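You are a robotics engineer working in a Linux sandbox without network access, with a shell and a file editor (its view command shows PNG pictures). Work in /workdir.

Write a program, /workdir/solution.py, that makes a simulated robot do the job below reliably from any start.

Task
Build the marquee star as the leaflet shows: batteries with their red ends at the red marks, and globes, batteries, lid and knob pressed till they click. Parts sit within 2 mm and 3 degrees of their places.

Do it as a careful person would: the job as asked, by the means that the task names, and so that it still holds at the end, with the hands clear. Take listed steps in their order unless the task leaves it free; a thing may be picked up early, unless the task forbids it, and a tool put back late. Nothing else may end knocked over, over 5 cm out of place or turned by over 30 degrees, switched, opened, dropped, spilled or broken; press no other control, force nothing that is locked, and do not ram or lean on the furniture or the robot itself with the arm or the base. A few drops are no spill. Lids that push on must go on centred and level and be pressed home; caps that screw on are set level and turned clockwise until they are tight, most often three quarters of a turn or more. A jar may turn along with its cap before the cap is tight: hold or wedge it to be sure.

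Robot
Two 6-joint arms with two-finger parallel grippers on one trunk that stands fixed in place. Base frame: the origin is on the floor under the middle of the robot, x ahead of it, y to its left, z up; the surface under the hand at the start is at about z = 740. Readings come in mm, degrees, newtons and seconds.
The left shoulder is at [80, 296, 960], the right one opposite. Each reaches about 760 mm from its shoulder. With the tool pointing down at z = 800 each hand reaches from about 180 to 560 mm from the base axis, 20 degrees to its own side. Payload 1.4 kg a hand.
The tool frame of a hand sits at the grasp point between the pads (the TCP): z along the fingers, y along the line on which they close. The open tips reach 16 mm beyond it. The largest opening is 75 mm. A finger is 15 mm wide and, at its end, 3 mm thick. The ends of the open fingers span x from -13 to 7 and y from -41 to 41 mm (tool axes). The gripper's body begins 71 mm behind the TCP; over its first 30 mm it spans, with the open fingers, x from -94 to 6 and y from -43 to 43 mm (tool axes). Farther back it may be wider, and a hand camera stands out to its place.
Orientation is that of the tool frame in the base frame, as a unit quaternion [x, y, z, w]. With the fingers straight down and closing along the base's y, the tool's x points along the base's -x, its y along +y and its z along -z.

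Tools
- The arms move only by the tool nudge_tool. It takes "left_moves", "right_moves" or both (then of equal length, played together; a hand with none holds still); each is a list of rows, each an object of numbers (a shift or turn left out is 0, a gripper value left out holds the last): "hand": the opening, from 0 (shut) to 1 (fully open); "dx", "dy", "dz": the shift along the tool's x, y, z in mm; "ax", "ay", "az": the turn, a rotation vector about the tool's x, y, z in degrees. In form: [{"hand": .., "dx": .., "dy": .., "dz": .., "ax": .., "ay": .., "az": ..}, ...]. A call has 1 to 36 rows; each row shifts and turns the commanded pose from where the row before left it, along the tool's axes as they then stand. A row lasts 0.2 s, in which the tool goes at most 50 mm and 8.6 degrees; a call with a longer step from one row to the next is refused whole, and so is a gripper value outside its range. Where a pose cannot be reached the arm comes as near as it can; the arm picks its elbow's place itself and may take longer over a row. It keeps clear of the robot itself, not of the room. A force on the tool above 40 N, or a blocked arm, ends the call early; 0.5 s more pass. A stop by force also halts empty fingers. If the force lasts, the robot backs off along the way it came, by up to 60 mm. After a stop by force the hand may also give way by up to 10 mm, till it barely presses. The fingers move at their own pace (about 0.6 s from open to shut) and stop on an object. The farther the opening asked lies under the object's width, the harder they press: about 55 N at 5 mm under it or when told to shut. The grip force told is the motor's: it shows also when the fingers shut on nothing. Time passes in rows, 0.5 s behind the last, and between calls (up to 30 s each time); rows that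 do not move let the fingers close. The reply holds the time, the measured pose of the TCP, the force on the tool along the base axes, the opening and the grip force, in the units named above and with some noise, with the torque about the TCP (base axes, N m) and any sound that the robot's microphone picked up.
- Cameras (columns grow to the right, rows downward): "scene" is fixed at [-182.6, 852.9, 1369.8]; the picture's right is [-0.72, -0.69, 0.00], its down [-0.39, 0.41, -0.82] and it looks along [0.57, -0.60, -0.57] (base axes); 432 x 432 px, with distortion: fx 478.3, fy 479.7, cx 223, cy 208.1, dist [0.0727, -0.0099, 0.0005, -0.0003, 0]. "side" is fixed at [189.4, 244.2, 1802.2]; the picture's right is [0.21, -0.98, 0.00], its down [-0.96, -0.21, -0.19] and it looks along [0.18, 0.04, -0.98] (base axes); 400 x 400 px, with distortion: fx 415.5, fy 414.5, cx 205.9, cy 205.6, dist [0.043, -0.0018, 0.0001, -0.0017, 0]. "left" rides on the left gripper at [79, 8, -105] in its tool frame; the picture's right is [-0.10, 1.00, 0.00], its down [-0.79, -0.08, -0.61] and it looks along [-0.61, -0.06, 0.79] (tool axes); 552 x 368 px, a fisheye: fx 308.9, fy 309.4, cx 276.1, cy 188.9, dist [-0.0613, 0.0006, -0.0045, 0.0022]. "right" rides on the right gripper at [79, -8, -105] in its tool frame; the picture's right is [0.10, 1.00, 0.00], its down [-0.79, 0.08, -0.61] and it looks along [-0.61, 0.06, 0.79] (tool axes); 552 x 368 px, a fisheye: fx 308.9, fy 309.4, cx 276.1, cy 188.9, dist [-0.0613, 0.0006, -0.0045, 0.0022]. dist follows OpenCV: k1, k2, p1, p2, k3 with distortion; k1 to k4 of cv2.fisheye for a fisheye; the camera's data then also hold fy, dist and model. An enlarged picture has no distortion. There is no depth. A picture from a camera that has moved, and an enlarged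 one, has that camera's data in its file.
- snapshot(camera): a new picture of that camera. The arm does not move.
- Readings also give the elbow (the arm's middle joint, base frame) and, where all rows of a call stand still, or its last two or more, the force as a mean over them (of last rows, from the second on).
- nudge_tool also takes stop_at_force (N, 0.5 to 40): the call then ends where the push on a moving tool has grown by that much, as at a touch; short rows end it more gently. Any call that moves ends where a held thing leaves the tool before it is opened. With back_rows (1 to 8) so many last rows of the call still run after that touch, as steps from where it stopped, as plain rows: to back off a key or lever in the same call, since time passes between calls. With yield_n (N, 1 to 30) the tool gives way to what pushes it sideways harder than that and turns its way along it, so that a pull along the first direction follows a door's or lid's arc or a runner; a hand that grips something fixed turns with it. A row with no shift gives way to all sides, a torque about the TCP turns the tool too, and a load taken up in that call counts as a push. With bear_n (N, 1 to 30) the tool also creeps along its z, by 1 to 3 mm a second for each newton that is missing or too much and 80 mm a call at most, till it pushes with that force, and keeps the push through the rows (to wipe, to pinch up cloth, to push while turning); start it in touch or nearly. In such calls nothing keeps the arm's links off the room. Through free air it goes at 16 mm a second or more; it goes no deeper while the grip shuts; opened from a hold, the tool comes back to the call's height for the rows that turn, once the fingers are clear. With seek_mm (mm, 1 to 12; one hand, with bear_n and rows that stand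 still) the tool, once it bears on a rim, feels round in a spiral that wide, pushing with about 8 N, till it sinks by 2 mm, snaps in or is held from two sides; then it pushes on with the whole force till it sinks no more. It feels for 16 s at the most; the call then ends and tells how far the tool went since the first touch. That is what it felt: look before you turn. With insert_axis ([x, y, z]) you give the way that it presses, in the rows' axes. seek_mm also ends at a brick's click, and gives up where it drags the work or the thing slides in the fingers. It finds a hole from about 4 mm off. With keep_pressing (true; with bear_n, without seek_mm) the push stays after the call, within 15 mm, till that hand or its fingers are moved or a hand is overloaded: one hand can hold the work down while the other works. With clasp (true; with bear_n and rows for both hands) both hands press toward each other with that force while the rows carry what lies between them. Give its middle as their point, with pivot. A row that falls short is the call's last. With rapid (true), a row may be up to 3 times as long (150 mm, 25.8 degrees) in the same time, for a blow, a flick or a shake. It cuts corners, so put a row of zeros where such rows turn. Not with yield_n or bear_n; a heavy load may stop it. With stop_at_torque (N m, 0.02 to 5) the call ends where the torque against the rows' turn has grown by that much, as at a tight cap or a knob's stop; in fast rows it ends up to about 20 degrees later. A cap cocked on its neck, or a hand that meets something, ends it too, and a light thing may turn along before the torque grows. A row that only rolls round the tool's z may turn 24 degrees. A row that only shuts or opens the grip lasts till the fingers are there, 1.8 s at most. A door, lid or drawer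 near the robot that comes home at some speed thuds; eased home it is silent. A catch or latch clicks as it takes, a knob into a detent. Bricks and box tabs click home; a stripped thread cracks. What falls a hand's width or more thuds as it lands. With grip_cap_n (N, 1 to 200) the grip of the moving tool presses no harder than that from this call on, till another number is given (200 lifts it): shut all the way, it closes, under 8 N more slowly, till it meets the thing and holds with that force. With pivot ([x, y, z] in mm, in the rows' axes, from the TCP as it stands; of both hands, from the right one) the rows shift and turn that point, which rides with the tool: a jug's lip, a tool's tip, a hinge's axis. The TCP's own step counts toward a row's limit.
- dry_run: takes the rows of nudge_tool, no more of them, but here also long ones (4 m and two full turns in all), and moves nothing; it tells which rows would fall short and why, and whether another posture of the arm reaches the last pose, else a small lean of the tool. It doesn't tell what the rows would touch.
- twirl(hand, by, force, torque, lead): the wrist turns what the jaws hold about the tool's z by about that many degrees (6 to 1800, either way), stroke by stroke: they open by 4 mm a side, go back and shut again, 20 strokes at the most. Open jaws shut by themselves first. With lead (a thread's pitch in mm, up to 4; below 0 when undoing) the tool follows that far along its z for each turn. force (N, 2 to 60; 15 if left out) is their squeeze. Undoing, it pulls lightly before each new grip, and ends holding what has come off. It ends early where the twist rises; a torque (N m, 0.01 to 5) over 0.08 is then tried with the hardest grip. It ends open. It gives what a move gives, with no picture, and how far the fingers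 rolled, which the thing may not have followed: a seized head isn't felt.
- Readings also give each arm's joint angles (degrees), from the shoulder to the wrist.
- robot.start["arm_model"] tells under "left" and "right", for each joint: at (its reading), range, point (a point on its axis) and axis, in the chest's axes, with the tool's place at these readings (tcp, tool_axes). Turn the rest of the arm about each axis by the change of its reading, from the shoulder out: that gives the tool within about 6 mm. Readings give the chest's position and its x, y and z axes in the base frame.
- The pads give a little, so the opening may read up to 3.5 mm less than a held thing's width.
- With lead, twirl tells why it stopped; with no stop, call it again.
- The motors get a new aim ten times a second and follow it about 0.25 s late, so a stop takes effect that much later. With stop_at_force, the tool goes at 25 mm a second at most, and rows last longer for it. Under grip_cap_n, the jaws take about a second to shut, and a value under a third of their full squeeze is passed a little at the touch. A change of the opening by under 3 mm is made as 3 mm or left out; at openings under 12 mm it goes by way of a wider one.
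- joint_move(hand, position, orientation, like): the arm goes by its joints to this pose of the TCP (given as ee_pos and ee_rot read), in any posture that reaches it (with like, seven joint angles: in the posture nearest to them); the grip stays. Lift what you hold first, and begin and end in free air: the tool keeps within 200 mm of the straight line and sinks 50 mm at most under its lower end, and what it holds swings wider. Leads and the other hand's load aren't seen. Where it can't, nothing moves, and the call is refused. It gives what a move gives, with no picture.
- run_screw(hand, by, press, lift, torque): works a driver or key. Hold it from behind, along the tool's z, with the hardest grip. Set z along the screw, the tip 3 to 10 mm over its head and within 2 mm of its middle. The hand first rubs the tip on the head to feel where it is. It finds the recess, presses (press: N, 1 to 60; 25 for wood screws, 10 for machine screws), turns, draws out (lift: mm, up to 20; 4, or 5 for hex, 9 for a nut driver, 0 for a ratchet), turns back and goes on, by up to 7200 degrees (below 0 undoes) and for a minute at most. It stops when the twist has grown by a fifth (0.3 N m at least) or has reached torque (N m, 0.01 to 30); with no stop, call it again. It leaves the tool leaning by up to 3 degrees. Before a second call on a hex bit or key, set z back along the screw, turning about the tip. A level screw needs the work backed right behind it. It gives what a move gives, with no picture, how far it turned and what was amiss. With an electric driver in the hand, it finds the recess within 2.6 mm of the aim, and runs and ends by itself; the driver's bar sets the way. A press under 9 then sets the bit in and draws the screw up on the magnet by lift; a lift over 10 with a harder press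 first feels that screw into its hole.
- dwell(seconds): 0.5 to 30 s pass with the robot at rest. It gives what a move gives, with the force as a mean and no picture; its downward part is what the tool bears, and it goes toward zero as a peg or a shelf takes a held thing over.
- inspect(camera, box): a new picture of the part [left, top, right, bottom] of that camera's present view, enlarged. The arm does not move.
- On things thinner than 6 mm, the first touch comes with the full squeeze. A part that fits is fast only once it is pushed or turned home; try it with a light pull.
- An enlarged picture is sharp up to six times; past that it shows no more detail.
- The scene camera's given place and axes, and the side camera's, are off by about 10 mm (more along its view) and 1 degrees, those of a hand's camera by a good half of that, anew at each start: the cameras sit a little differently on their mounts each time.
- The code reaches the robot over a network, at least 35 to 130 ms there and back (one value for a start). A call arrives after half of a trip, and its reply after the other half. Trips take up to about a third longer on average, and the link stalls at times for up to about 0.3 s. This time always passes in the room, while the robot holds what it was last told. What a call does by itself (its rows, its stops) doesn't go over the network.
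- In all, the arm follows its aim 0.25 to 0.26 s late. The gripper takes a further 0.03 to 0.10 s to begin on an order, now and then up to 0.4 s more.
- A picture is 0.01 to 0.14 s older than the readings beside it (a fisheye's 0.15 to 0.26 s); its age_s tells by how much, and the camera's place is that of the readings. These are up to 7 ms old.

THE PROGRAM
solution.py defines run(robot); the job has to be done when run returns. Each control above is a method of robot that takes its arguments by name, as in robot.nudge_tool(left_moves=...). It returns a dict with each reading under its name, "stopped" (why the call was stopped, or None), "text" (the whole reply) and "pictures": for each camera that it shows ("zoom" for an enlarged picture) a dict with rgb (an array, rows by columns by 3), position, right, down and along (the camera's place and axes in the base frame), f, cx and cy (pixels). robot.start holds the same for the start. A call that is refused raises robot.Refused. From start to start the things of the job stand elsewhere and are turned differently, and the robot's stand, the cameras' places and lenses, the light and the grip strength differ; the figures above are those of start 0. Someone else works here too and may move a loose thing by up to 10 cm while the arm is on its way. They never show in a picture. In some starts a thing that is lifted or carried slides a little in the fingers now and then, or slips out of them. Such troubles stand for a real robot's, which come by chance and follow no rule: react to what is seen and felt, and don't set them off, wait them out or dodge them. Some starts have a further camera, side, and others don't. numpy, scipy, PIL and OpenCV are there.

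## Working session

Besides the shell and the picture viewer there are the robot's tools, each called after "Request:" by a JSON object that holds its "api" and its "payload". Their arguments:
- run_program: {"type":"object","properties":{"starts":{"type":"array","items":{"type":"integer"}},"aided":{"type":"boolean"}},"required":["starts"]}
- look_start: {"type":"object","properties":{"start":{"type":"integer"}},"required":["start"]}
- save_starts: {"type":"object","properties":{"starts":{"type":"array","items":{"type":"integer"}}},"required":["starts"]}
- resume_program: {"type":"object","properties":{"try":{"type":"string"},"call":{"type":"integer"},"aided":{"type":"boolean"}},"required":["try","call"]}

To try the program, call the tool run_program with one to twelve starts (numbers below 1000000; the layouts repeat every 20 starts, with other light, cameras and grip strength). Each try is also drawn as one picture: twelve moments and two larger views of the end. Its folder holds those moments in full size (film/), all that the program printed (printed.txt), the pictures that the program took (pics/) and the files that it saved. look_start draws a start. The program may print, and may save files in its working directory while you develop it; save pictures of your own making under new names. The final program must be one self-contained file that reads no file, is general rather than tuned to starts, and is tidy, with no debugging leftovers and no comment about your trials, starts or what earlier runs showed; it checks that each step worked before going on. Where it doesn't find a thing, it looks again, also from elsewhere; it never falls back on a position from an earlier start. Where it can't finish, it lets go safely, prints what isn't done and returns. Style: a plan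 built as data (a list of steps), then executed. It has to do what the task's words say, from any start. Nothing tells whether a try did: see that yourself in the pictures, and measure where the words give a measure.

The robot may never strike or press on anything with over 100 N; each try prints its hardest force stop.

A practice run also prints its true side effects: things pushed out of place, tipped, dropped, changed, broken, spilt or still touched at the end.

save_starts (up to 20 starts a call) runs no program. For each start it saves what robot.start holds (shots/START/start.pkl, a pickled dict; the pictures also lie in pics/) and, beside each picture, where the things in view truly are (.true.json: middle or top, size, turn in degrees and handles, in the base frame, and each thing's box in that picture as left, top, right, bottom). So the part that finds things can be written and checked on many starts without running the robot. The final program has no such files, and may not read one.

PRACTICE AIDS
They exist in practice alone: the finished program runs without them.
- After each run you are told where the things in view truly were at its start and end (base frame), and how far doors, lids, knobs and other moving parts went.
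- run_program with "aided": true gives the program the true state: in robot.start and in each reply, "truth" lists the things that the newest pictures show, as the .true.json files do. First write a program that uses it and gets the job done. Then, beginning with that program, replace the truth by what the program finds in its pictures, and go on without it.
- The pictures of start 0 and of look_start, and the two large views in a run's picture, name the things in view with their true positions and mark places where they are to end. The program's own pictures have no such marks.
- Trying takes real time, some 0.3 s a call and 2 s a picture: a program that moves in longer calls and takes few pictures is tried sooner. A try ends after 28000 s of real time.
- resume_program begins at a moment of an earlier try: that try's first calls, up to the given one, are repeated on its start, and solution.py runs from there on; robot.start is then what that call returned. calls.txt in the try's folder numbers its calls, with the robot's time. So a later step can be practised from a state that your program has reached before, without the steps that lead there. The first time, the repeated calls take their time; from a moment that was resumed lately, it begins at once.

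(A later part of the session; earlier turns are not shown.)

```bash
cd /workdir && cat dev/m8*.py
```

```text
# ----------------------------------------------------------------------------
# Finding the things, and learning how the arms err
# ----------------------------------------------------------------------------

STOCK = {BOARD: 1, LEAFLET: 1, TRAY: 2, LINER: 1, RIM: 1, BATTERY: 3, LID: 1, PINK_GLOBE: 2, WHITE_GLOBE: 3, KNOB: 1,
         SHIRT: 1}
SEARCH_GRID = np.mgrid[150:700:30, -570:810:30, TABLE:TABLE + 1].reshape(3, -1).T
TIPS = np.array([[0, -OPEN / 2, 14], [0, OPEN / 2, 14]])
BOARD_MARKS = np.array([(*at, 12) for at in (*SOCKETS, *SLOTS, SHAFT, *(polar(100, a) for a in STAR_POINTS))])
ARM_SPREAD = np.array([0.5, 0.7, 0.7, 3.5, 2.0, 2.5, 1.5, 1.5, 1.5, 5, 5, 7, 0.6, 0.6, 0.6])
TILTS, BEARINGS = np.mgrid[0:181:3, 0:360:3].reshape(2, -1)
AXES = Rotation.from_euler('yz', np.c_[TILTS, BEARINGS], degrees=True).apply(UP)
ODDITY = np.where((TILTS > 12) & (TILTS < 72), 9, 0.25 * np.minimum(np.minimum(2 * TILTS, np.abs(TILTS - 90)), 24))
HOME = np.array([0, 12, 87, 75, 95, 10])        # the posture in which an arm's TCP is where it is read


def around(points, margin):
    return np.concatenate([points + margin * step for step in np.r_[np.eye(3), -np.eye(3)]])


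def hand_mask(arm):
    """Where the open hand hides the view of its own camera."""
    columns, rows = arm.lens.size // 4
    pixels = np.mgrid[:rows, :columns].reshape(2, -1).T[:, ::-1] * 4 + 1.5
    hit = cast(hand_bodies(inv(arm.mount), OPEN), arm.lens.rays(pixels)).reshape(rows, columns) >= 0
    return cv2.resize(cv2.dilate(hit.astype(np.uint8), np.ones((5, 5))), arm.lens.size) > 0


def lookouts(arm, ground):
    """Joint angles at which the hand is high and free."""
    tools = np.array([pose([*SHOULDERS[arm.name][:2] + polar(reach, bearing), z], rz(bearing + yaw) @ ry(lean) @ DOWN)
                      for reach in (230, 300, 380, 450) for bearing in range(-60, 61, 20) for z in (850, 940)
                      for yaw in (-90, -45, 0, 45, 90) for lean in (15, -10, -35, -60)])
    joints, points = arm.joints_for(tools), hand_points(OPEN)[::3]
    lowest = (tools[:, 2, :3] @ points.T).min(1) + tools[:, 2, 3]
    return joints[(arm.room(joints).min(1) > 5) & (ground.gaps(tools, points, (25,))[0] > 25)
                  & (body_gap(tools, points) > 25) & (lowest > TABLE + 80)]


def sights(arm, joints, points):
    """How well each point is seen from each set of joint angles, from 0 to 1."""
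    cameras = arm.tool_at(joints) @ arm.mount
    lines = points - cameras[:, None, :3, 3]
    local, distance = lines @ cameras[:, :3, :3], np.linalg.norm(lines, axis=2)
    pixels = arm.lens.project(local)
    seen = arm.lens.holds(pixels, 15)
    seen[seen] = ~hand_mask(arm)[tuple(pixels[seen].astype(int).T[::-1])]
    steep, central = -lines[..., 2] / distance, local[..., 2] / distance
    return seen * np.minimum(280 / distance, 1) ** 2 * np.clip(3 * steep - 1.3, 0, 1) * np.clip(3 * central - 1.5, 0, 1)


def calibrate(arms, board):
    """Fit the arms' biases and mounts, and the backboard's place, to what the cameras saw. Gives that place."""
    def errors(x):
        for arm, own in zip(arms, x[3:].reshape(2, -1)):
            read, true = tool_at(arm.name, HOME + np.array([0 * own[:6], own[:6]]))[:, :3, 3]
            yield arm, own[:6], read - true + own[6:9], arm.told_mount @ twist(own[9:])

    def misses(x):
        middle, parts = pose([0, -40, 0]), [x[3:] / np.tile(ARM_SPREAD, 2)]
        back = inv(board @ pose([*x[:2], 0], rz(x[2])) @ middle)
        for arm, bias, shift, mount in errors(x):
            parts += [untwist(back @ pose(shift) @ tool_at(arm.name, readings + bias) @ mount @ seen @ middle)
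                      / [0.8, 0.8, 0.8, 0.3, 0.3, 0.2] for readings, seen in arm.sightings]
            parts += [(apply(mount, seen) - TIPS).ravel() / 0.4 for seen in arm.fingertips]
        return np.concatenate(parts)

    result = least_squares(misses, least_squares(misses, np.zeros(33)).x, loss='soft_l1', f_scale=2.0)
    for arm, bias, shift, mount in errors(result.x):
        arm.bias, arm.shift, arm.mount = bias, shift, mount
    note(f'calibration {result.x[3:18]} {result.x[18:]} rms {np.sqrt(np.mean(result.fun ** 2)):.2f}')
    return board @ pose([*result.x[:2], 0], rz(result.x[2]))


def convincing(kind, fit, expected=False):
    share, length = {SHIRT: (0.38, 2), LEAFLET: (0.7, 1.2), RIM: (0.65, 2), TRAY: (0.85, 2.6)}.get(kind, (0.7, 3))
    return (fit.share > share - 0.07 * expected and fit.length > (length - expected) * kind.radius
            and fit.hue_miss < (0.3 if kind.small else 0.6) + 0.15 * expected)


def lying(centre, tilt, bearing):
    return pose(centre, rz(bearing) @ ry(tilt))


def slid(place, camera, rise):
    line = place[:3, 3] - camera[:3, 3]
    return shifted(place, line * rise / line[2])


def levelled(place, height):
    return pose([*place[:2, 3], height], rz(heading(place[:3, 0])))


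class Bench:
    """The two arms and what they have found."""

    def __init__(self, robot):
        self.arms, self.things, self.cleared = [Arm(robot, name) for name in SIDES], [], False
        self.lost = []      # the things that are no longer where they were last seen

    def found(self, *kinds):
        return [thing for thing in self.things if thing.kind in kinds]

    def seated(self):
        return [thing for thing in self.things if thing.seat is not None]

    def loose(self, kind):
        return [thing for thing in self.found(kind) if thing.seat is None]

    def missing(self, kinds):
        return [kind for kind in kinds if len(self.found(kind)) < STOCK[kind]]

    @property
    def board(self):
        return self.found(BOARD)[0]

    def ground(self):
        """Till the leaflet has been looked for, the far half of the table counts as taken."""
        held = [arm.load[0] for arm in self.arms if arm.load]
        things = [thing for thing in self.things if thing not in held]
        return Ground(things if self.cleared else things + [Thing(FAR_HALF, pose([0, 0, TABLE]))])

    def use(self, arm):
        """Only one arm works at a time; the other waits at its own side."""
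        for other in self.arms:
            if other is not arm and np.abs(other.joints - PARKED).max() > 8:
                other.travel(PARKED, self.ground(), OPEN)
        return arm

    def fit(self, arm, shot, solids, guess, spread, reach, but=(), axes=np.eye(3)):
        others = [t.body for t in self.things if t not in but] + hand_bodies(arm.tool, arm.width)
        fit = Fit(*shot, solids, guess, spread, others, reach, axes)
        if 0.3 < fit.share < 0.8:
            again = Fit(*shot, solids, fit.place, spread, others, reach / 2, axes)
            fit = again if again.support > fit.support else fit
        return fit

    def fit_globe(self, arm, shot, kind, guess, reach, but):
        """First the ball, then the way its neck points, from this picture and what was known before."""
        ball = max((self.fit(arm, shot, kind.solids[:1], shifted(guess, step), [reach, reach, 3, 1, 1, 1], reach, but)
                    for step in around(np.zeros((1, 3)), reach)[[0, 1, 2, 3, 4]] * [1, 1, 0]), key=lambda fit: fit.support)
        centre, (view, camera) = ball.place[:3, 3], shot
        necks = neck_evidence(view, apply(inv(camera), centre), AXES @ camera[:3, :3])
        necks += sum(np.maximum(thing.necks - thing.necks.max(), -14) for thing in but)
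        best = np.argmax(necks - ODDITY)
        note(f'neck {necks[best]:.1f} tilt {TILTS[best]} bearing {BEARINGS[best]} upright {necks[0]:.1f} rival {(necks - ODDITY)[AXES @ AXES[best] < 0.85].max():.1f}')
        guess = lying(centre, TILTS[best] * (TILTS[best] > 15), BEARINGS[best])
        fit = self.fit(arm, shot, kind.solids, guess, [2, 2, 2, 1, 1, 1], 2, but)
        fit.place, fit.necks = pose(fit.place[:3, 3], guess[:3, :3]), necks
        return fit

    def on_tray(self, point):
        return any((np.abs(apply(inv(tray.place), point)[:2]) < (127, 137)).all() for tray in self.found(TRAY))

    def on_board(self, point):
        return Ground([self.board]).under(point) > TABLE + 1

    def level(self, kind, place):
        """The height at which a part's origin rests there."""
        point = place[:3, 3]
        floor = TABLE + FELT * self.on_tray(point)
        if self.on_board(point):
            floor = Ground([self.board, *self.seated()]).under(point, 3)
        elif kind is LINER and self.on_tray(point):
            return min((floor + 20, floor + 26), key=lambda height: abs(height - point[2]))
        elif kind is BATTERY and self.on_tray(point):
            cradles = [at for holder in self.found(HOLDERS) for at in apply(holder.place, np.c_[CRADLES, [20] * 3])]
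            floor += 7 * (not cradles or any(norm(at - point) < 15 for at in cradles))
        return floor + (NECK_END if kind in GLOBES and place[2, 2] > 0.9 else kind.rest)

    def rested(self, kind, place, camera):
        """A place moved along the line of sight to the height at which such a thing would lie there."""
        return slid(place, camera, self.level(kind, place @ pose(R=ry(90))) - place[2, 3])

    def fit_resting(self, arm, shot, kind, guess, reach, but=()):
        if kind in GLOBES:
            return self.fit_globe(arm, shot, kind, guess, reach, but)
        height, tilt = {LINER: (4, 4), BATTERY: (4, 2), LEAFLET: (1, 1), SHIRT: (5, 1)}.get(kind, (2, 1))
        return self.fit(arm, shot, kind.solids, guess, [reach, reach, height, tilt, tilt, 10], reach, but)

    def candidates(self, arm, shot, kind):
        """Places in a whole picture at which a thing of this kind may lie."""
        if kind is LEAFLET:
            return [self.board.place @ pose([0, y, 0], rz(yaw)) for y in range(130, 260, 25) for yaw in (-8, 0, 8)]
        floors = {'table': TABLE}
        if kind not in (*SUPPORTS, SHIRT):
            floors['felt'] = TABLE + FELT + {LINER: 23, BATTERY: 7}.get(kind, 0)
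        if kind.small and self.seated():
            floors['gold'] = TABLE + 14
        return [place for backdrop, floor in floors.items() for _, place in
                scan(*shot, kind.solids[:1] if kind in GLOBES else kind.solids, kind.period, floor + kind.rest, backdrop,
                     hand_mask(arm), 14 if kind.small else 4)]

    def taken(self, kind, place, camera):
        """Whether something known already accounts for what is seen at a place."""
        if not kind.small:
            rivals = self.found(kind, *SUPPORTS) if kind in (*SUPPORTS, SHIRT) else self.found(kind)
            return any(norm(t.position - place[:3, 3]) < 170 for t in rivals)
        rivals = [t for t in self.things if t.kind.small or t.kind in (LEAFLET, SHIRT)]
        bodies = [(t.kind.solids, shifted(t.place, -camera[:3, 3])) for t in rivals]
        marks = [t.position for t in self.things if t.kind.small or t.kind is LINER]
        marks += [] if self.seated() else list(apply(self.board.place, BOARD_MARKS[:9]))
        middle = apply(place, [0, 0, 0 if kind.rest else 8])
        return (cast(bodies, unit(middle - camera[:3, 3])[None])[0] >= 0
                or min(norm((mark - middle)[:2]) for mark in marks) < 13)

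    def examine(self, arm, wanted):
        """Take a picture, and check on an enlarged one whatever looks like a thing that is still missing."""
        shot = arm.picture()
        for kind in self.missing(wanted):
            reach, solids = np.clip(kind.radius / 5, 5, 22), kind.solids[:1] if kind in GLOBES else kind.solids
            height = 12 if kind is BOARD and not arm.sightings else 3
            fits = [self.fit(arm, shot, solids, place, [reach, reach, height, height / 4, height / 4, 10], reach)
                    for place in self.candidates(arm, shot, kind) if not self.taken(kind, place, shot[1])]
            tried = []
            for rough in sorted(fits, key=lambda fit: -fit.support):
                at = rough.place[:3, 3]
                if (rough.share > (0.35 if kind is SHIRT else 0.5) and rough.length > 1.5 * kind.radius and rough.hue_miss < 0.5
                        and len(tried) < 3 and self.missing([kind])
                        and all(norm(at - other) > 10 for other in tried) and not self.taken(kind, rough.place, shot[1])
                        and not self.confirm(arm, kind, rough.place)):
                    tried.append(at)

    def confirm(self, arm, kind, place):
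        shot = arm.picture(around(apply(place, kind.points[kind.points[:, 2] < 100]), 14))
        if kind not in (*SUPPORTS, LEAFLET):
            place = self.rested(kind, place, shot[1])
        guesses = place @ spun((0, 0, 0), (0, 90) if kind is TRAY else [0])
        fit = max((self.fit_resting(arm, shot, kind, guess, np.clip(kind.radius / 10, 4, 14)) for guess in guesses),
                  key=lambda fit: fit.support)
        good = convincing(kind, fit)
        note(f'confirm {kind.name} {good} share {fit.share:.2f} length {fit.length:.0f} hue {fit.hue_miss:.2f} at {fit.place[:3, 3]}', fit=fit)
        if good:
            self.things.append(Thing(kind, levelled(fit.place, TABLE) if kind in (*SUPPORTS, LEAFLET) else fit.place))
            self.things[-1].necks = fit.necks
        return good

    def search(self, wanted, middle, spread, looks):
        """Look from wherever the most is left to see round a middle, till all that is wanted is found."""
        weights = np.exp(-0.5 * (((SEARCH_GRID[:, :2] - middle) / spread) ** 2).sum(1))
        visited = []
        while self.missing(wanted) and len(visited) < looks:
            options, ground = [], self.ground()
            for arm in self.arms:
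                joints = lookouts(arm, ground)
                seen = sights(arm, joints, SEARCH_GRID)
                worth = seen @ weights / (1 + np.abs(joints - arm.joints).max(1) / 500)
                for earlier in (at for who, at in visited if who is arm):
                    worth *= 1 - 0.8 * np.exp(-np.abs(joints - earlier).max(1) / 30)
                options.append((worth.max(), arm, joints[worth.argmax()], seen[worth.argmax()]))
            _, arm, joints, seen = max(options, key=lambda option: option[0])
            self.use(arm).travel(joints, ground, OPEN)
            note(f'look from {arm.name} {arm.tool[:3, 3]} for {[k.name for k in self.missing(wanted)]}')
            self.examine(arm, wanted)
            weights *= 1 - 0.85 * seen
            visited.append((arm, joints))

    def learn(self, arm):
        """Look at the backboard and the fingertips from several sides to learn where the hand truly is."""
        joints = lookouts(arm, self.ground())
        seen = sights(arm, joints, apply(self.board.place, BOARD_MARKS)).mean(1)
        joints, apart = joints[seen > 0.5 * seen.max()], 1e3 * seen[seen > 0.5 * seen.max()] / seen.max()
        for _ in range(11):
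            goal = joints[apart.argmax()]
            apart = np.minimum(apart, np.linalg.norm((joints - goal) * [1, 1, 1, 1, 1, 0.5], axis=1))
            self.use(arm).approach(arm.tool_at(goal), 9, self.ground(), OPEN)
            doubt = (30, 16, 10)[min(len(arm.sightings), 2)]
            shot = arm.picture(around(apply(self.board.place, BOARD_MARKS), doubt + 10))
            fit = max((self.fit(arm, shot, BOARD.solids, shifted(self.board.place, step), [30, 30, 30, 4, 4, 4], doubt,
                                [self.board]) for step in around(np.zeros((1, 3)), doubt / 3)), key=lambda f: f.support)
            note(f'board from {arm.name}: share {fit.share:.2f} length {fit.length:.0f} off {untwist(inv(self.board.place) @ fit.place)}', fit=fit)
            if fit.share < 0.7 or fit.length < 450:
                continue
            arm.sightings.append((arm.readings, inv(arm.camera) @ fit.place))
            if len(arm.sightings) > 1 and len(arm.fingertips) < 2:
                arm.fingertips += self.fingertips(arm)
            self.board.place = calibrate(self.arms, self.board.place)
            if len(arm.sightings) >= 6 and arm.fingertips:
                return
        raise Trouble(f'the {arm.name} camera gets no clear view of the backboard and the fingertips')

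    def fingertips(self, arm):
        """Where the open fingertips are in the camera's frame; nothing if they don't stand out."""
        solids = [Solid(s.points + [0, side * arm.width / 2, 0], s.paint, s.traced)
                  for side in (-1, 1) for s in FINGERS[side]]
        shot, others = arm.picture(around(apply(arm.tool, TIPS), 16)), [t.body for t in self.things]
        fit = max((Fit(*shot, solids, arm.tool @ pose(step), [8, 8, 8, 1, 1, 2], others, 10, arm.tool[:3, :3])
                   for step in around(np.zeros((1, 3)), 4)), key=lambda f: f.support)
        note(f'fingertips share {fit.share:.2f} length {fit.length:.0f} {untwist(inv(arm.tool) @ fit.place)}', fit=fit)
        return [apply(inv(arm.camera) @ fit.place, TIPS)] if fit.share > 0.8 else []

    def survey(self):
        for arm in self.arms:
            if self.missing([BOARD]):
                self.examine(arm, [BOARD])
        self.search([BOARD], (400, 150), (200, 250), 8)
        if self.missing([BOARD]):
            raise Trouble('the backboard is not in sight')
        for arm in self.arms:
            self.learn(arm)
        self.search([LEAFLET], apply(self.board.place, [0, 190, 0])[:2], (40, 170), 5)
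        self.cleared = True
        wanted = [kind for kind in STOCK if kind not in (SHIRT, LEAFLET)]
        self.search(wanted, self.board.position[:2] + [30, -40], (170, 420), 10)
        self.furnish()

    def furnish(self):
        """The holders lie in the tray that has the batteries; a shirt matters only near a part off the trays."""
        batteries = np.array([thing.position[:2] for thing in self.found(BATTERY)]).reshape(-1, 1, 2)
        for place in (tray.place @ twin for tray in self.found(TRAY) for twin in TRAY.twins):
            cradles = apply(place, [(*at, 0) for at in CRADLES])[:, :2]
            if (np.linalg.norm(batteries - cradles, axis=2) < 10).sum() >= 2:
                self.things.append(Thing(HOLDERS, place))
        for tray in self.found(TRAY):
            if any(norm(tray.position - rim.position) < 60 for rim in self.found(RIM)):
                self.things.append(Thing(STAND, tray.place))
        strays = [part.position[:2] for part in self.things if part.kind.small and not self.on_tray(part.position)]
        if strays:
            self.search([SHIRT], max(strays, key=lambda at: norm(at - self.board.position[:2])), (120, 120), 1)
```

```bash
cd /workdir && cat dev/m1*.py dev/m2*.py dev/m4*.py dev/m5*.py
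```

```text
import functools
import itertools
from dataclasses import dataclass

import cv2
import numpy as np
from scipy.optimize import least_squares
from scipy.spatial import ConvexHull
from scipy.spatial.transform import Rotation

# ----------------------------------------------------------------------------
# Poses (4 x 4 matrices, mm) and turns (degrees)
# ----------------------------------------------------------------------------

UP = np.array([0.0, 0.0, 1.0])
DOWN = np.diag([-1.0, 1.0, -1.0])


def turn(vector):
    return cv2.Rodrigues(np.radians(np.array(vector, float)))[0]


def turn_vector(R):
    return np.degrees(Rotation.from_matrix(R).as_rotvec())


def rx(angle):
    return turn([angle, 0, 0])


def ry(angle):
    return turn([0, angle, 0])


def rz(angle):
    return turn([0, 0, angle])


def pose(position=(0, 0, 0), R=np.eye(3)):
    T = np.eye(4)
    T[:3, :3], T[:3, 3] = R, position
    return T


def inv(T):
    return pose(-T[:3, :3].T @ T[:3, 3], T[:3, :3].T)


def apply(T, points):
    return np.asarray(points, float) @ T[:3, :3].T + T[:3, 3]


def shifted(T, shift):
    T = T.copy()
    T[..., :3, 3] += shift
    return T


def twist(x):
    """The pose that shifts by x[:3] and turns by x[3:]."""
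    return pose(x[:3], turn(x[3:6]))


def untwist(T):
    return np.r_[T[:3, 3], turn_vector(T[:3, :3])]


def norm(v):
    return float(np.linalg.norm(v))


def unit(v):
    return np.asarray(v, float) / (norm(v) + 1e-12)


def angle_between(a, b):
    return float(np.degrees(np.arccos(np.clip(unit(a) @ unit(b), -1, 1))))


def turn_between(A, B):
    return norm(turn_vector(A[:3, :3].T @ B[:3, :3]))


def swing(a, b):
    """The shortest turn that takes direction a to direction b."""
    return turn(unit(np.cross(a, b)) * angle_between(a, b))


def heading(v):
    return float(np.degrees(np.arctan2(v[1], v[0])))


def wrap(angle, period=360.0):
    return (angle + period / 2) % period - period / 2


def polar(radius, angle):
    return radius * np.array([np.cos(np.radians(angle)), np.sin(np.radians(angle))])


# ----------------------------------------------------------------------------
# Convex solids, of which all things are modelled
# ----------------------------------------------------------------------------

PAINTS = {
    'black': (14, 13, 12), 'board': (150, 138, 121), 'table': (160, 141, 105), 'felt': (66, 62, 57),
    'wood': (165, 122, 65), 'gold': (140, 92, 18), 'teal': (28, 112, 88), 'pink': (170, 72, 84),
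    'red': (150, 20, 14), 'white': (196, 181, 162), 'lamp': (180, 160, 105), 'steel': (70, 65, 55),
    'mint': (62, 125, 95), 'hand': (15, 14, 13),
}
SHADES = {'white': (-0.55, -0.55, -0.55), 'pink': (-1.5, -1.3, -1.35)}      # how tones change in the hand's shade


class Solid:
    """The convex hull of some points. Only a traced solid's outline is sought in pictures."""

    def __init__(self, points, paint, traced=True):
        self.points, self.paint, self.traced = np.array(points, float), paint, traced
        self.planes = np.unique(ConvexHull(self.points).equations.round(6), axis=0)
        self.middle = (self.points.min(0) + self.points.max(0)) / 2
        self.radius = np.linalg.norm(self.points - self.middle, axis=1).max()

    def moved(self, place):
        return Solid(apply(place, self.points), self.paint, self.traced)

    def corners(self, eye):
        return self.points

    def depths(self, eyes, rays):
        """How far along each unit ray the solid begins; inf where it is missed."""
        slope = rays @ self.planes[:, :3].T
        t = -(eyes @ self.planes[:, :3].T + self.planes[:, 3]) / np.where(np.abs(slope) < 1e-9, 1e-9, slope)
        enter = np.where(slope <= -1e-9, t, -np.inf).max(-1)
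        leave = np.where(slope > -1e-9, t, np.inf).min(-1)
        return np.where((enter < leave) & (enter > 0), enter, np.inf)


class Ball:
    def __init__(self, radius, paint, middle=np.zeros(3)):
        self.middle, self.radius, self.paint, self.traced = middle, radius, paint, True
        self.points = middle + radius * np.array([unit(p) for p in itertools.product((-1, 0, 1), repeat=3) if any(p)])

    def moved(self, place):
        return Ball(self.radius, self.paint, apply(place, self.middle))

    def corners(self, eye):
        share = self.radius / norm(eye - self.middle)
        rim = np.c_[polar(self.radius * np.sqrt(max(1 - share ** 2, 0)), np.arange(0, 360, 3.0)).T,
                    np.full(120, self.radius * share)]
        return self.middle + rim @ swing(UP, eye - self.middle + 1e-6).T

    def depths(self, eyes, rays):
        to = self.middle - eyes
        along = (rays * to).sum(-1)
        square = along ** 2 - (to * to).sum(-1) + self.radius ** 2
        return np.where((square > 0) & (along > 0), along - np.sqrt(np.abs(square)), np.inf)


def prism(outline, bottom, top, paint, traced=True):
    return Solid([(x, y, z) for x, y in outline for z in (bottom, top)], paint, traced)


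def block(xs, ys, zs, paint, traced=True):
    return Solid(list(itertools.product(xs, ys, zs)), paint, traced)


def lathe(profile, paint, place=np.eye(4), traced=True):
    """A round solid about z from (radius, height) pairs."""
    rings = [(*polar(r, a), z) for r, z in profile for a in np.arange(0, 360, 9.0)]
    return Solid(apply(place, rings), paint, traced)


def star(tip, notch, bottom, top, paint):
    return [prism([(0, 0), polar(notch, a - 36), polar(tip, a), polar(notch, a + 36)], bottom, top, paint)
            for a in STAR_POINTS]


STAR_POINTS = (90, 162, 18, 234, 306)


# ----------------------------------------------------------------------------
# The things of the job and the hand (mm)
# ----------------------------------------------------------------------------

TABLE = 740.0
WORKTOP = np.array([[-60.0, -700.0], [850.0, 850.0]])
FELT = 6.0
SOCKETS = [polar(54, a) for a in STAR_POINTS]
SLOTS = [(-14, y) for y in (-109, -127, -145)]
SHAFT = (45.9, -126.8)
BALL, NECK, NECK_END = 12.3, 8.9, 17.6
CRADLES = [(-60, y) for y in (-99, -55, -11)]


def backboard():
    """x across the star, y toward its top point; the battery box lies below the star, its red marks toward +x."""
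    solids = star(108.3, 57.4, 4.7, 5, 'board') + star(99.7, 52.9, 5, 11.4, 'board')
    solids += [prism([(-56, -70), (64, -70), (64, -155), (62.5, -158.4), (59, -159.8), (-51, -159.8), (-54.5, -158.4),
                      (-56, -155)], 4.7, 5, 'board'),
               block((-50, 50), (-71, -40), (4.7, 5), 'board')]
    for at in SOCKETS:
        solids += [lathe([(5.8, 11.4), (5.8, 19.8), (4.7, 21.8)], 'black', pose([*at, 0])),
                   lathe([(2.26, 21), (2.26, 24.2)], 'lamp', pose([*at, 0]))]
    xs, ys = np.array([-48.9, 20.9]), np.array([-155.2, -98.5])
    solids.append(block(xs, ys, (5, 7.6), 'black'))
    for end, inward in enumerate((1, -1)):
        solids += [block((xs[end], xs[end] + 8.9 * inward), ys, (5, 16), 'black'),
                   block(xs, (ys[end], ys[end] + 2.9 * inward), (5, 16), 'black'),
                   block(xs, (-127 + 8 * inward, -127 + 10 * inward), (5, 14), 'black', False)]
    for _, y in SLOTS:
        solids.append(block((-6.1, 6.2), (y - 5.2, y + 5.2), (7, 7.7), 'red'))
        solids += [block((x - dx, x + dx), (y - dy, y + dy), (7, 7.75), 'white')
                   for x, dx, dy in ((0, 3.1, 0.6), (0, 0.6, 3.1), (-30.4, 3, 0.6))]
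    return solids + [lathe([(7.9, 5), (7.9, 11.2)], 'black', pose([*SHAFT, 0])),
                     lathe([(3, 11), (3, 18), (2, 20)], 'black', pose([*SHAFT, 0]), False)]


def tray():
    """The inner walls lie in shade, so the dark felt seems to reach up to the top of the frame."""
    solids = [block((-124, 124), (-134, 134), (0, FELT), 'felt', False)]
    for k in (-1, 1):
        solids += [block((124 * k, 130 * k), (-140, 140), (11.9, 12), 'table'),
                   block((-130, 130), (134 * k, 140 * k), (11.9, 12), 'table'),
                   block((124 * k, 125 * k), (-134, 134), (FELT, 11.9), 'felt', False),
                   block((-124, 124), (134 * k, 135 * k), (FELT, 11.9), 'felt', False)]
    return solids


def holders():
    """The pegs for the globes and the cradles for the batteries, in their tray's frame."""
    pegs = [lathe([(4.5, FELT), (4.5, 11)], 'felt', pose([x, y, 0]))
            for x, y in ((-70, 95), (0, 95), (70, 95), (-35, 40), (35, 40))]
    return pegs + [block((x + dx - 3, x + dx + 3), (y + 7.5 * k, y + 11.5 * k), (FELT, 18), 'wood')
                   for x, y in CRADLES for dx in (-14, 14) for k in (-1, 1)]


def stand():
    """The block on which the liner lies, in the middle of its tray."""
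    return [block((-18, 18), (-18, 18), (FELT, 26), 'wood')]


def liner():
    holes = [lathe([(7.6, 2), (7.6, 2.55)], 'black', pose([*at, 0]), False) for at in SOCKETS]
    return star(99.4, 52.6, 0, 2.5, 'gold') + holes + [lathe([(12, 2.5), (12, 17), (10.8, 18.5)], 'pink')]


def rim():
    return [prism([polar(107.8, a), polar(57.3, a + k), polar(53.8, a + k), polar(101.3, a)], 0, 26, 'teal')
            for a in STAR_POINTS for k in (-36, 36)]


def globe(paint):
    return [Ball(BALL, paint), lathe([(NECK, -6), (NECK, -NECK_END)], paint)]


def battery():
    along = pose(R=ry(90))
    return [lathe([(7.1, -25), (7.1, 9.8)], 'white', along), lathe([(7.1, 9.8), (7.1, 23.5)], 'red', along),
            lathe([(2.6, 23.5), (2.6, 25)], 'steel', along, False)]


def lid():
    return [block((-35, 35), (-28.5, 28.5), (0, 8.3), 'black'), block((-13, 13), (-3, 3), (8, 18), 'black')]


def knob():
    return [lathe([(9, 0), (9, 14.7), (7.7, 16)], 'pink')]


def leaflet():
    return [Solid([(x, y, z) for x in (-210, 210) for y, z in ((0, 0), (3, 0), (134, 265), (137, 265))], 'white')]


def shirt():
    return [block((-92, 92), (-112, 112), (0, 42), 'mint')]


# The hand in the tool's frame, as sections: z, the ends in x and the ends in y (a finger's from its pad).
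FINGER = [(16.1, -7.1, 6.5, -0.15, 2.3), (-5, -25.5, 6.5, 0.3, 6.2), (-30, -53, 6.5, 0, 16), (-44, -94, 6.5, 0, 25),
          (-65, -94, 6.5, 0, 25)]
PALM = [(-52, -94, 8, -45, 45), (-100, -94, 8, -45, 45)]
WRIST = [(-100, -88, 0, -44, 44), (-270, -88, 0, -44, 44)]
CAMERA = [(-96, 82, 92, -24, 24), (-117, 60, 109, -24, 24), (-140, 0, 92, -24, 24)]


def tapered(sections, side=1, traced=False):
    rings = [[(x, side * y, z) for x in (x0, x1) for y in (y0, y1)] for z, x0, x1, y0, y1 in sections]
    return [Solid(a + b, 'hand', traced and a is rings[0]) for a, b in zip(rings, rings[1:])]


def lattice(sections, spacing, side=1):
    """Points on the skin of a tapered body."""
    points = []
    for a, b in itertools.pairwise(np.array(sections, float)):
        for z, x0, x1, y0, y1 in np.linspace(a, b, int(np.abs(b - a).max() / spacing) + 2):
            xs, ys = (np.linspace(u, v, int((v - u) / (2 * spacing)) + 2) for u, v in ((x0, x1), (y0, y1)))
            points += [(x, side * y, z) for x in xs for y in ys if x in (x0, x1) or y in (y0, y1)]
    return np.unique(points, axis=0)


FINGERS = {side: tapered(FINGER, side, True) for side in (-1, 1)}
FINGER_POINTS = {side: np.r_[lattice(FINGER[:2], 4, side), lattice(FINGER[1:4], 10, side)] for side in (-1, 1)}
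BODY = tapered(PALM)
BODY_POINTS = np.r_[lattice(PALM, 25), lattice(WRIST, 45), lattice(CAMERA, 20)]


def hand_bodies(tool, width):
    return [(FINGERS[side], tool @ pose([0, side * width / 2, 0])) for side in (-1, 1)] + [(BODY, tool)]


def hand_points(width):
    return np.concatenate([FINGER_POINTS[side] + [0, side * width / 2, 0] for side in (-1, 1)] + [BODY_POINTS])


# ----------------------------------------------------------------------------
# Kinematics, for one set of joint angles or for many at once
# ----------------------------------------------------------------------------

SIDES = {'left': -1, 'right': 1}
SHOULDERS = {name: np.array([60.0, -300.0 * side, 960.0]) for name, side in SIDES.items()}
JOINT_LIMITS = np.array([[-120, -30, 24, -86, 15, -114], [120, 115, 165, 86, 165, 114]], float)
SHOULDER_OFFSET, UPPER_ARM, WRIST_LINK = 20.0, 264.0, 74.0
FOREARM, FOREARM_BEND = np.hypot(245, 60), np.arctan2(60, 245)
WRIST_TO_TOOL = np.array([44.0, 0.0, 166.3])


def tool_at(name, joints):
    side, q = SIDES[name], np.radians(joints).T
    yaw, forearm, pitch = side * q[0], q[1] + q[2] - FOREARM_BEND, q[1] + q[2] + q[3] - np.pi
    out = SHOULDER_OFFSET + UPPER_ARM * np.sin(q[1]) + FOREARM * np.sin(forearm) - WRIST_LINK * np.sin(pitch)
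    up = UPPER_ARM * np.cos(q[1]) + FOREARM * np.cos(forearm) - WRIST_LINK * np.cos(pitch)
    wrist = Rotation.from_euler('YXZ', np.stack([pitch, side * (np.pi / 2 - q[4]), -side * q[5]], -1))
    T = np.zeros((*np.shape(yaw), 4, 4))
    T[..., :3, :3] = (Rotation.from_rotvec(np.multiply.outer(yaw, UP)) * wrist).as_matrix() @ DOWN
    T[..., :3, 3] = SHOULDERS[name] + np.stack([out * np.cos(yaw), out * np.sin(yaw), up], -1)
    T[..., :3, 3] += T[..., :3, :3] @ WRIST_TO_TOOL
    T[..., 3, 3] = 1
    return T


def joints_for(name, T):
    """Beyond its reach the arm comes out stretched, which lies outside the joint limits."""
    side, R = SIDES[name], T[..., :3, :3]
    x, y, z = (T[..., :3, 3] - R @ WRIST_TO_TOOL - SHOULDERS[name]).T
    yaw = np.arctan2(y, x)
    M = Rotation.from_rotvec(np.multiply.outer(-yaw, UP)).as_matrix() @ R @ DOWN
    pitch, roll = np.arctan2(M[..., 0, 2], M[..., 2, 2]), -np.arcsin(np.clip(M[..., 1, 2], -1, 1))
    spin = np.arctan2(M[..., 1, 0], M[..., 1, 1])
    out, up = np.hypot(x, y) - SHOULDER_OFFSET + WRIST_LINK * np.sin(pitch), z + WRIST_LINK * np.cos(pitch)
    elbow = np.arccos(np.clip((out ** 2 + up ** 2 - UPPER_ARM ** 2 - FOREARM ** 2) / (2 * UPPER_ARM * FOREARM), -1, 1))
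    second = np.arctan2(out, up) - np.arctan2(FOREARM * np.sin(elbow), UPPER_ARM + FOREARM * np.cos(elbow))
    third = elbow + FOREARM_BEND
    return np.degrees(np.stack([side * yaw, second, third, pitch + np.pi - second - third,
                                np.pi / 2 - side * roll, -side * spin], -1))


def jacobian(name, joints):
    """The shift of the TCP (mm) for a degree of each joint."""
    return (tool_at(name, joints + 0.01 * np.eye(6))[:, :3, 3] - tool_at(name, joints)[:3, 3]).T / 0.01


def sag(joints):
    """What the links droop beyond the motors' readings under their own weight (degrees)."""
    q = np.radians(joints)
    return np.multiply.outer(np.sin(q[..., 1]), [0, 0.57, 0, 0, 0, 0]) + np.multiply.outer(
        np.sin(q[..., 1:4].sum(-1)), [0, 0, 0.3, 0.8, 0, 0])


def raised(T, height):
    return shifted(T, height * UP)
```

```bash
cd /workdir && cat dev/m3*.py
```

```text
# ----------------------------------------------------------------------------
# Pictures: the outlines of the models are fitted to the edges in them
# ----------------------------------------------------------------------------

class View:
    """A picture with its lens. Points are given in the camera's frame (right, down, along)."""

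    def __init__(self, picture):
        self.image = np.asarray(picture['rgb'], np.float32)
        self.size = np.array(self.image.shape[1::-1])
        self.focal = np.array([picture['f'], picture.get('fy', picture['f'])])
        self.centre = np.array([picture['cx'], picture['cy']])
        self.fisheye = picture.get('model') == 'fisheye'
        self.bend = picture.get('dist', np.zeros(4))

    def stretch(self, angle):
        return angle * (1 + sum(k * angle ** (2 * i + 2) for i, k in enumerate(self.bend[:4])))

    def project(self, points):
        points = np.asarray(points, float)
        if self.fisheye:
            off = np.hypot(points[..., :1], points[..., 1:2]) + 1e-9
            flat = points[..., :2] / off * self.stretch(np.minimum(np.arctan2(off, points[..., 2:]), 1.3))
        else:
            flat = points[..., :2] / np.maximum(points[..., 2:], 1e-3)
        return flat * self.focal + self.centre

    def rays(self, pixels):
        flat = (np.asarray(pixels, float) - self.centre) / self.focal
        off = np.hypot(flat[..., :1], flat[..., 1:]) + 1e-9
        table = np.linspace(0, 1.3, 300)
        angle = np.interp(off, self.stretch(table), table) if self.fisheye else np.arctan(off)
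        return np.concatenate([flat / off * np.sin(angle), np.cos(angle)], -1)

    def holds(self, pixels, margin=0.0):
        inside = ((pixels >= margin) & (pixels <= self.size - 1 - margin)).all(-1)
        return inside & (np.linalg.norm((pixels - self.centre) / self.focal, axis=-1) < 0.93 if self.fisheye else True)

    def colours(self, pixels):
        grid = pixels.astype(np.float32)
        return cv2.remap(self.image, grid[..., 0], grid[..., 1], cv2.INTER_LINEAR, borderMode=cv2.BORDER_REPLICATE)


def cast(bodies, rays):
    """For each ray, the number of the first solid met among all bodies' solids, or -1."""
    nearest, first, number = np.full(len(rays), np.inf), np.full(len(rays), -1), 0
    for solids, place in bodies:
        eye, local = inv(place)[:3, 3], rays @ place[:3, :3]
        to = np.array([solid.middle for solid in solids]) - eye
        reached = (to @ local.T) ** 2 >= ((to * to).sum(1) - [solid.radius ** 2 for solid in solids])[:, None]
        for i in np.flatnonzero(reached.any(1)):
            near = np.flatnonzero(reached[i])
            depth = solids[i].depths(eye, local[near])
            closer = depth < nearest[near]
            nearest[near[closer]], first[near[closer]] = depth[closer], number + i
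        number += len(solids)
    return first


def trace(view, solid, place, spacing):
    """Points along a solid's outline (its own frame), their pixels and the outward normals there."""
    corners = solid.corners(inv(place)[:3, 3])
    seen = apply(place, corners)
    if seen[:, 2].min() < 3:
        return np.zeros((0, 3)), np.zeros((0, 2)), np.zeros((0, 2))
    flat = seen[:, :2] / seen[:, 2:] * view.focal[0]
    ring = cv2.convexHull(flat.astype(np.float32), returnPoints=False)[:, 0]
    after = np.roll(ring, -1)
    lengths = np.linalg.norm(flat[after] - flat[ring], axis=1) + 1e-9
    ends = np.cumsum(lengths)
    count = int(np.clip(ends[-1] / spacing, 8, 600))
    at = (np.arange(count) + 0.5) * ends[-1] / count
    side = np.searchsorted(ends, at)
    a, b = ring[side], after[side]
    share = 1 - (ends[side] - at) / lengths[side]
    share = share * seen[a, 2] / (share * seen[a, 2] + (1 - share) * seen[b, 2])
    points = corners[a] + share[:, None] * (corners[b] - corners[a])
    pixels = view.project(apply(place, points))
    tangent = view.project(apply(place, points + 1e-3 * (corners[b] - corners[a]))) - pixels
    normals = np.c_[tangent[:, 1], -tangent[:, 0]] / (np.linalg.norm(tangent, axis=1)[:, None] + 1e-15)
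    keep = view.holds(pixels, 3)
    return points[keep], pixels[keep], normals[keep]


def tone(colours):
    return np.log(np.asarray(colours, np.float32) + 12)


def likeness(steps, expected):
    """How well steps of tone (last axis: the colours) match the expected one, from 0 to 1.

    The more two paints differ in hue, the less it counts which of them is lit more brightly.
    """
    light = expected.mean(-1, keepdims=True)
    hue = np.linalg.norm(expected - light, axis=-1, keepdims=True)
    dimming = 1 - np.clip(np.abs(light) / (2.5 * hue + 1e-6), 0.2, 1)
    steps, expected = steps - dimming * steps.mean(-1, keepdims=True), expected - dimming * light
    size = np.linalg.norm(expected, axis=-1) + 1e-6
    agree = np.maximum((steps * expected).sum(-1), 0) / size
    strength = agree / size * (agree / (np.linalg.norm(steps, axis=-1) + 1e-6)) ** 3
    return strength / (strength + 0.35)


class Outline:
    """The visible edges of a model, each with the step of tone that is expected across it."""

    def __init__(self, view, solids, place, others=(), backdrop='table', spacing=4.0):
        traced = [(i, *trace(view, s, place, spacing)) for i, s in enumerate(solids) if s.traced]
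        owner = np.concatenate([np.full(len(t[1]), t[0]) for t in traced])
        points, pixels, normals = (np.concatenate([t[k] for t in traced]) for k in (1, 2, 3))
        bodies = [(solids, place), *others]
        paints = np.array([s.paint for body, _ in bodies for s in body] + [backdrop])
        probes = pixels + np.array([-2.2, -0.3, 0.3, 2.2])[:, None, None] * normals
        deep, inner, outer, far = cast(bodies, view.rays(probes.reshape(-1, 2))).reshape(4, -1)
        tones = tone([PAINTS[p] for p in paints])
        steps = tones[inner] - tones[outer]
        keep = ((inner == owner) & (paints[deep] == paints[inner]) & (paints[far] == paints[outer])
                & (np.linalg.norm(steps, axis=1) > 0.12))
        self.view, self.tones, self.steps = view, tones[owner[keep]], steps[keep]
        self.shaded = self.steps + np.array([SHADES.get(p, (0, 0, 0)) for p in paints])[inner[keep]]
        self.points, self.pixels, self.normals = points[keep], pixels[keep], normals[keep]

    def __len__(self):
        return len(self.points)

    def hue_miss(self):
        """How far the hue just inside the edges is from that of the paints."""
        off = tone(self.view.colours((self.pixels - 3 * self.normals)[None])[0]) - self.tones
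        return norm(np.median(off - off.mean(1, keepdims=True), axis=0))

    def profiles(self, reach):
        """Colours across each edge, and how well each offset looks like the expected step."""
        offsets = np.arange(-reach - 4, reach + 5.0)
        across = self.pixels[:, None] + offsets[:, None] * self.normals[:, None]
        along = (self.normals[:, ::-1] * [1, -1])[:, None]
        colours = sum(self.view.colours(across + k * along) for k in (-1.5, 0, 1.5)) / 3
        t = tone(colours)
        steps = (t[:, 1:-7] + t[:, 2:-6] + t[:, 3:-5] - t[:, 5:-3] - t[:, 6:-2] - t[:, 7:-1]) / 3
        score = np.maximum(likeness(steps, self.steps[:, None]), likeness(steps, self.shaded[:, None]))
        unrest = np.linalg.norm(t[:, 8:] - t[:, 6:-2], axis=-1) / (np.linalg.norm(steps, axis=-1) + 0.05)
        return colours, score / (1 + unrest ** 2) * self.view.holds(across[:, 4:-4], 1)

    def find(self, reach):
        """The offset of the best edge along each normal, to a fraction of a pixel, and its quality."""
        colours, score = self.profiles(reach)
        offsets, rows = np.arange(-reach, reach + 1.0), np.arange(len(self))
        peaks = (score >= np.roll(score, 1, 1)) & (score >= np.roll(score, -1, 1))
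        best = np.argmax(score * peaks * np.exp(-0.5 * (offsets / (0.8 * reach)) ** 2), axis=1)
        near = colours[rows[:, None], best[:, None] + np.arange(1, 8)]
        rise = np.einsum('nlc,nc->nl', np.diff(near, axis=1), near[:, -2] - near[:, 1])
        rise = np.maximum(rise - 0.15 * rise.max(1, keepdims=True), 1e-9)
        return offsets[best] + rise @ np.arange(-2.5, 3) / rise.sum(1), score[rows, best]

    def best_shift(self, reach):
        """The shift of the whole outline, within reach pixels, that meets the most edges."""
        pace = max(1, reach // 24)
        score = self.profiles(int(1.5 * reach) + 1)[1]
        score = cv2.dilate(score.astype(np.float32), np.ones((1, 2 * max(pace, reach // 12) + 1)))
        grid = np.arange(-reach, reach + 1, pace)
        shifts = np.stack(np.meshgrid(grid, grid), -1).reshape(-1, 2)
        columns = np.rint(self.normals @ shifts.T).astype(int) + score.shape[1] // 2
        total = np.take_along_axis(score, columns, 1).mean(0) * (1 - 0.1 * (shifts ** 2).sum(1) / reach ** 2)
        return shifts[np.argmax(total)]


class Fit:
    """A model's pose, found in a picture from a guess that may be off by reach (mm).

    spread says how far it may shift (mm) and turn (degrees) along the given axes. share is the part of the
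    expected edges that the picture bears out, length how much edge there was to see (mm). Blur may swell
    or shrink the whole outline a little, which is the seventh unknown.
    """

    def __init__(self, view, camera, solids, guess, spread, others=(), reach=4.0, axes=np.eye(3)):
        self.place, self.share, self.length, self.support, self.hue_miss = guess, 0.0, 0.0, -np.inf, np.inf
        self.necks = np.zeros(1)
        back = inv(camera)
        others = [(body, back @ place) for body, place in others]
        outline = Outline(view, solids, back @ guess, others)
        if len(outline) < 10:
            return
        self.frame = pose(apply(guess, outline.points.mean(0)), axes)
        before, after = back @ self.frame, inv(self.frame) @ guess
        middle = before[:3, 3]
        across = view.project(middle + swing(UP, middle).T[:2]) - view.project(middle)
        scale = np.sqrt(abs(np.linalg.det(across)))
        prior, x = np.diag(1 / np.r_[spread, 0.2 + 0.06 * scale] ** 2), np.zeros(7)
        reach = int(np.clip(reach * scale, 3, 160))
        if reach > 8:
            aim = view.rays(view.project(middle) + outline.best_shift(reach)) * norm(middle)
            x[:3] = before[:3, :3].T @ (aim - middle)
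            reach = max(6, reach // 2)
        for reach in (reach, max(4, reach // 2), max(4, reach // 4), 3):
            outline = Outline(view, solids, before @ twist(x) @ after, others)
            if len(outline) < 10:
                return
            offsets, quality = outline.find(reach)
            targets = outline.pixels + offsets[:, None] * outline.normals
            worth = np.clip((quality - 0.15) / 0.4, 0, 1) * min(1.0, 60 / len(outline))

            def misses(x):
                pixels = view.project(apply(before @ twist(x) @ after, outline.points))
                return ((pixels - targets) * outline.normals).sum(1) + x[6]

            slopes = np.array([(misses(x + e) - misses(x - e)) / 0.02 for e in 0.01 * np.eye(7)]).T
            for width in reach * np.array([0.6, 0.4, 0.3, 0.25]):
                miss = misses(x)
                weight = worth / (1 + (miss / width) ** 2) ** 2 / (0.3 + 0.08 * reach) ** 2
                stiffness = slopes.T @ (weight[:, None] * slopes) + prior
                x = x - np.linalg.solve(stiffness, slopes.T @ (weight * miss) + prior @ x)
        self.place, self.outline, self.targets = self.frame @ twist(x) @ after, outline, targets
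        self.good = (np.abs(misses(x)) < max(1.3, 0.25 * scale)) & (quality > 0.2)
        self.share, self.length = float(self.good.mean()), 4.0 * len(outline) / scale
        self.support = (2 * self.share - 1) * self.length
        self.covariance, self.shot = np.linalg.inv(stiffness), (view, camera)
        self.hue_miss, self.swell = outline.hue_miss(), -x[6] / scale


def sharp_edges(view, blur):
    """For 16 directions, the steps of tone that are crisp. The soft edge of a shadow doesn't count."""
    fine, coarse = ([cv2.Sobel(cv2.GaussianBlur(tone(view.image), (0, 0), width), -1, *order, scale=blur / 3)
                     for order in ((1, 0), (0, 1))] for width in (blur, 3.5 * blur))
    dx, dy = (a - b for a, b in zip(fine, coarse))
    crisp = np.linalg.norm(np.hypot(*fine), axis=-1) > np.linalg.norm(np.hypot(*coarse), axis=-1)
    size, maps = np.linalg.norm(np.hypot(dx, dy), axis=-1) + 1e-4, []
    for cos, sin in polar(1, np.arange(16) * 180 / 16).T.tolist():
        step = np.linalg.norm(dx * cos + dy * sin, axis=-1)
        maps.append(cv2.dilate(step * (step / size) ** 10 * crisp, disc(round(1.5 * blur))))
    return np.array(maps)


def neck_evidence(view, centre, axes):
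    """For each way that the axis of a globe may point, how much of its neck's outline the picture shows (mm).

    A neck that points toward the camera must also show its dark bore.
    """
    sight, scale = unit(centre), norm(view.project(centre + swing(UP, centre)[:, 0]) - view.project(centre))
    across, facing = np.cross(axes, sight), axes @ sight
    across /= np.linalg.norm(across, axis=1)[:, None] + 1e-9
    frames = np.stack([-axes, across, np.cross(axes, across) * -np.sign(facing)[:, None]], 1)
    side = np.array([(depth, NECK, 0) for depth in np.arange(8, NECK_END, 1.5)])
    end = [(NECK_END, *polar(NECK, a)) for a in range(0, 181, 10)]
    points = centre + np.r_[side, end, side[::-1] * [1, -1, 1]] @ frames
    pixels, middles = view.project(points), (points[:, 1:] + points[:, :-1]) / 2
    along = np.diff(pixels, axis=1)
    beyond = np.linalg.norm(np.cross(middles, sight), axis=-1) / (middles @ sight) * norm(centre) > BALL + 0.7
    turns = np.rint(np.arctan2(along[..., 0], -along[..., 1]) / np.pi * 16).astype(int) % 16
    columns, rows = np.clip((pixels[:, 1:] + pixels[:, :-1] + 1) // 2, 0, view.size - 1).astype(int).T
    step = sharp_edges(view, max(1.0, 0.2 * scale))[turns, rows.T, columns.T]
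    outline = ((step / (step + 0.03) - 0.25) * np.linalg.norm(along, axis=-1) * beyond).sum(1) / scale
    face = centre + np.array([(NECK_END, *polar(r, a)) for r in (4, 7.4) for a in range(0, 360, 45)]) @ frames
    light = tone(view.colours(view.project(face))).mean(-1).reshape(-1, 2, 8)
    darker = np.clip(light[:, 1] - light[:, 0], -0.5, 0.5).mean(1)
    return outline + 30 * (darker - 0.2) * np.clip(4 * facing - 0.5, 0, 1)


def scan(view, camera, solids, period, floor, backdrop, hidden, count):
    """Likely poses of a model that lies level anywhere in the picture, by laying its plan over a plan view."""
    size = max(norm(s.middle[:2]) + s.radius for s in solids)
    cell = float(np.clip(size / 30, 1.3, 4.0))
    above = View({'rgb': np.zeros((1000, 1000, 3)), 'f': 1e4, 'cx': 500, 'cy': 500})
    plan = Outline(above, solids, pose([0, 0, 5e3], rx(180)), backdrop=backdrop, spacing=max(4, size / 4))
    low = plan.points[:, 2] < plan.points[:, 2].min() + 25
    points, normals, steps = plan.points[low], plan.normals[low] * [1, -1], plan.steps[low]
    height = floor + points[:, 2].mean()

    corner = np.maximum(camera[:2, 3] - 520, WORKTOP[0])
    shape = ((np.minimum(camera[:2, 3] + 520, WORKTOP[1]) - corner) / cell).astype(int)
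    ground = np.concatenate([corner + cell * np.moveaxis(np.indices(shape), 0, -1), np.full((*shape, 1), height)], -1)
    pixels = view.project(apply(inv(camera), ground))
    clear = view.holds(pixels, 2)
    clear[clear] = ~hidden[tuple(pixels[clear].astype(int).T[::-1])]
    if not clear.any():
        return []
    window = tuple(slice(i.min(), i.max() + 1) for i in np.nonzero(clear))
    ground, pixels, clear = ground[window], pixels[window], cv2.erode(clear[window].astype(np.uint8), np.ones((5, 5)))
    tones = cv2.GaussianBlur(tone(view.colours(pixels)), (0, 0), 1.2)
    slopes = [cv2.Sobel(tones, -1, *order, scale=0.45) for order in ((0, 1), (1, 0))]
    pad = int(size / cell) + 2
    expected, sort = np.unique(steps.round(3), axis=0, return_inverse=True)

    @functools.cache
    def field(kind, eighth):
        dx, dy = polar(1, 22.5 * eighth).astype(np.float32)
        return np.pad(likeness(-dx * slopes[0] - dy * slopes[1], expected[kind]) * clear, pad)

    yaws = np.linspace(0, period, int(np.ceil(period / max(4, 170 * cell / size))), endpoint=False) if period else [0]
    scores = np.zeros((len(yaws), *clear.shape), np.float32)
    for score, yaw in zip(scores, yaws):
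        R = rz(yaw)[:2, :2]
        for (i, j), normal, kind in zip(np.rint(points[:, :2] @ R.T / cell).astype(int) + pad, normals @ R.T, sort):
            score += field(kind, round(heading(normal) / 22.5) % 16)[i:i + len(clear), j:j + clear.shape[1]]
    best = scores.max(0) / len(points)
    peaks = np.argwhere((best >= cv2.dilate(best, np.ones((9, 9)))) & (best > 0.12))
    peaks = sorted(peaks, key=lambda p: -best[tuple(p)])[:count]
    return [(best[i, j], pose([*ground[i, j, :2], floor], rz(yaws[scores[:, i, j].argmax()]))) for i, j in peaks]
```

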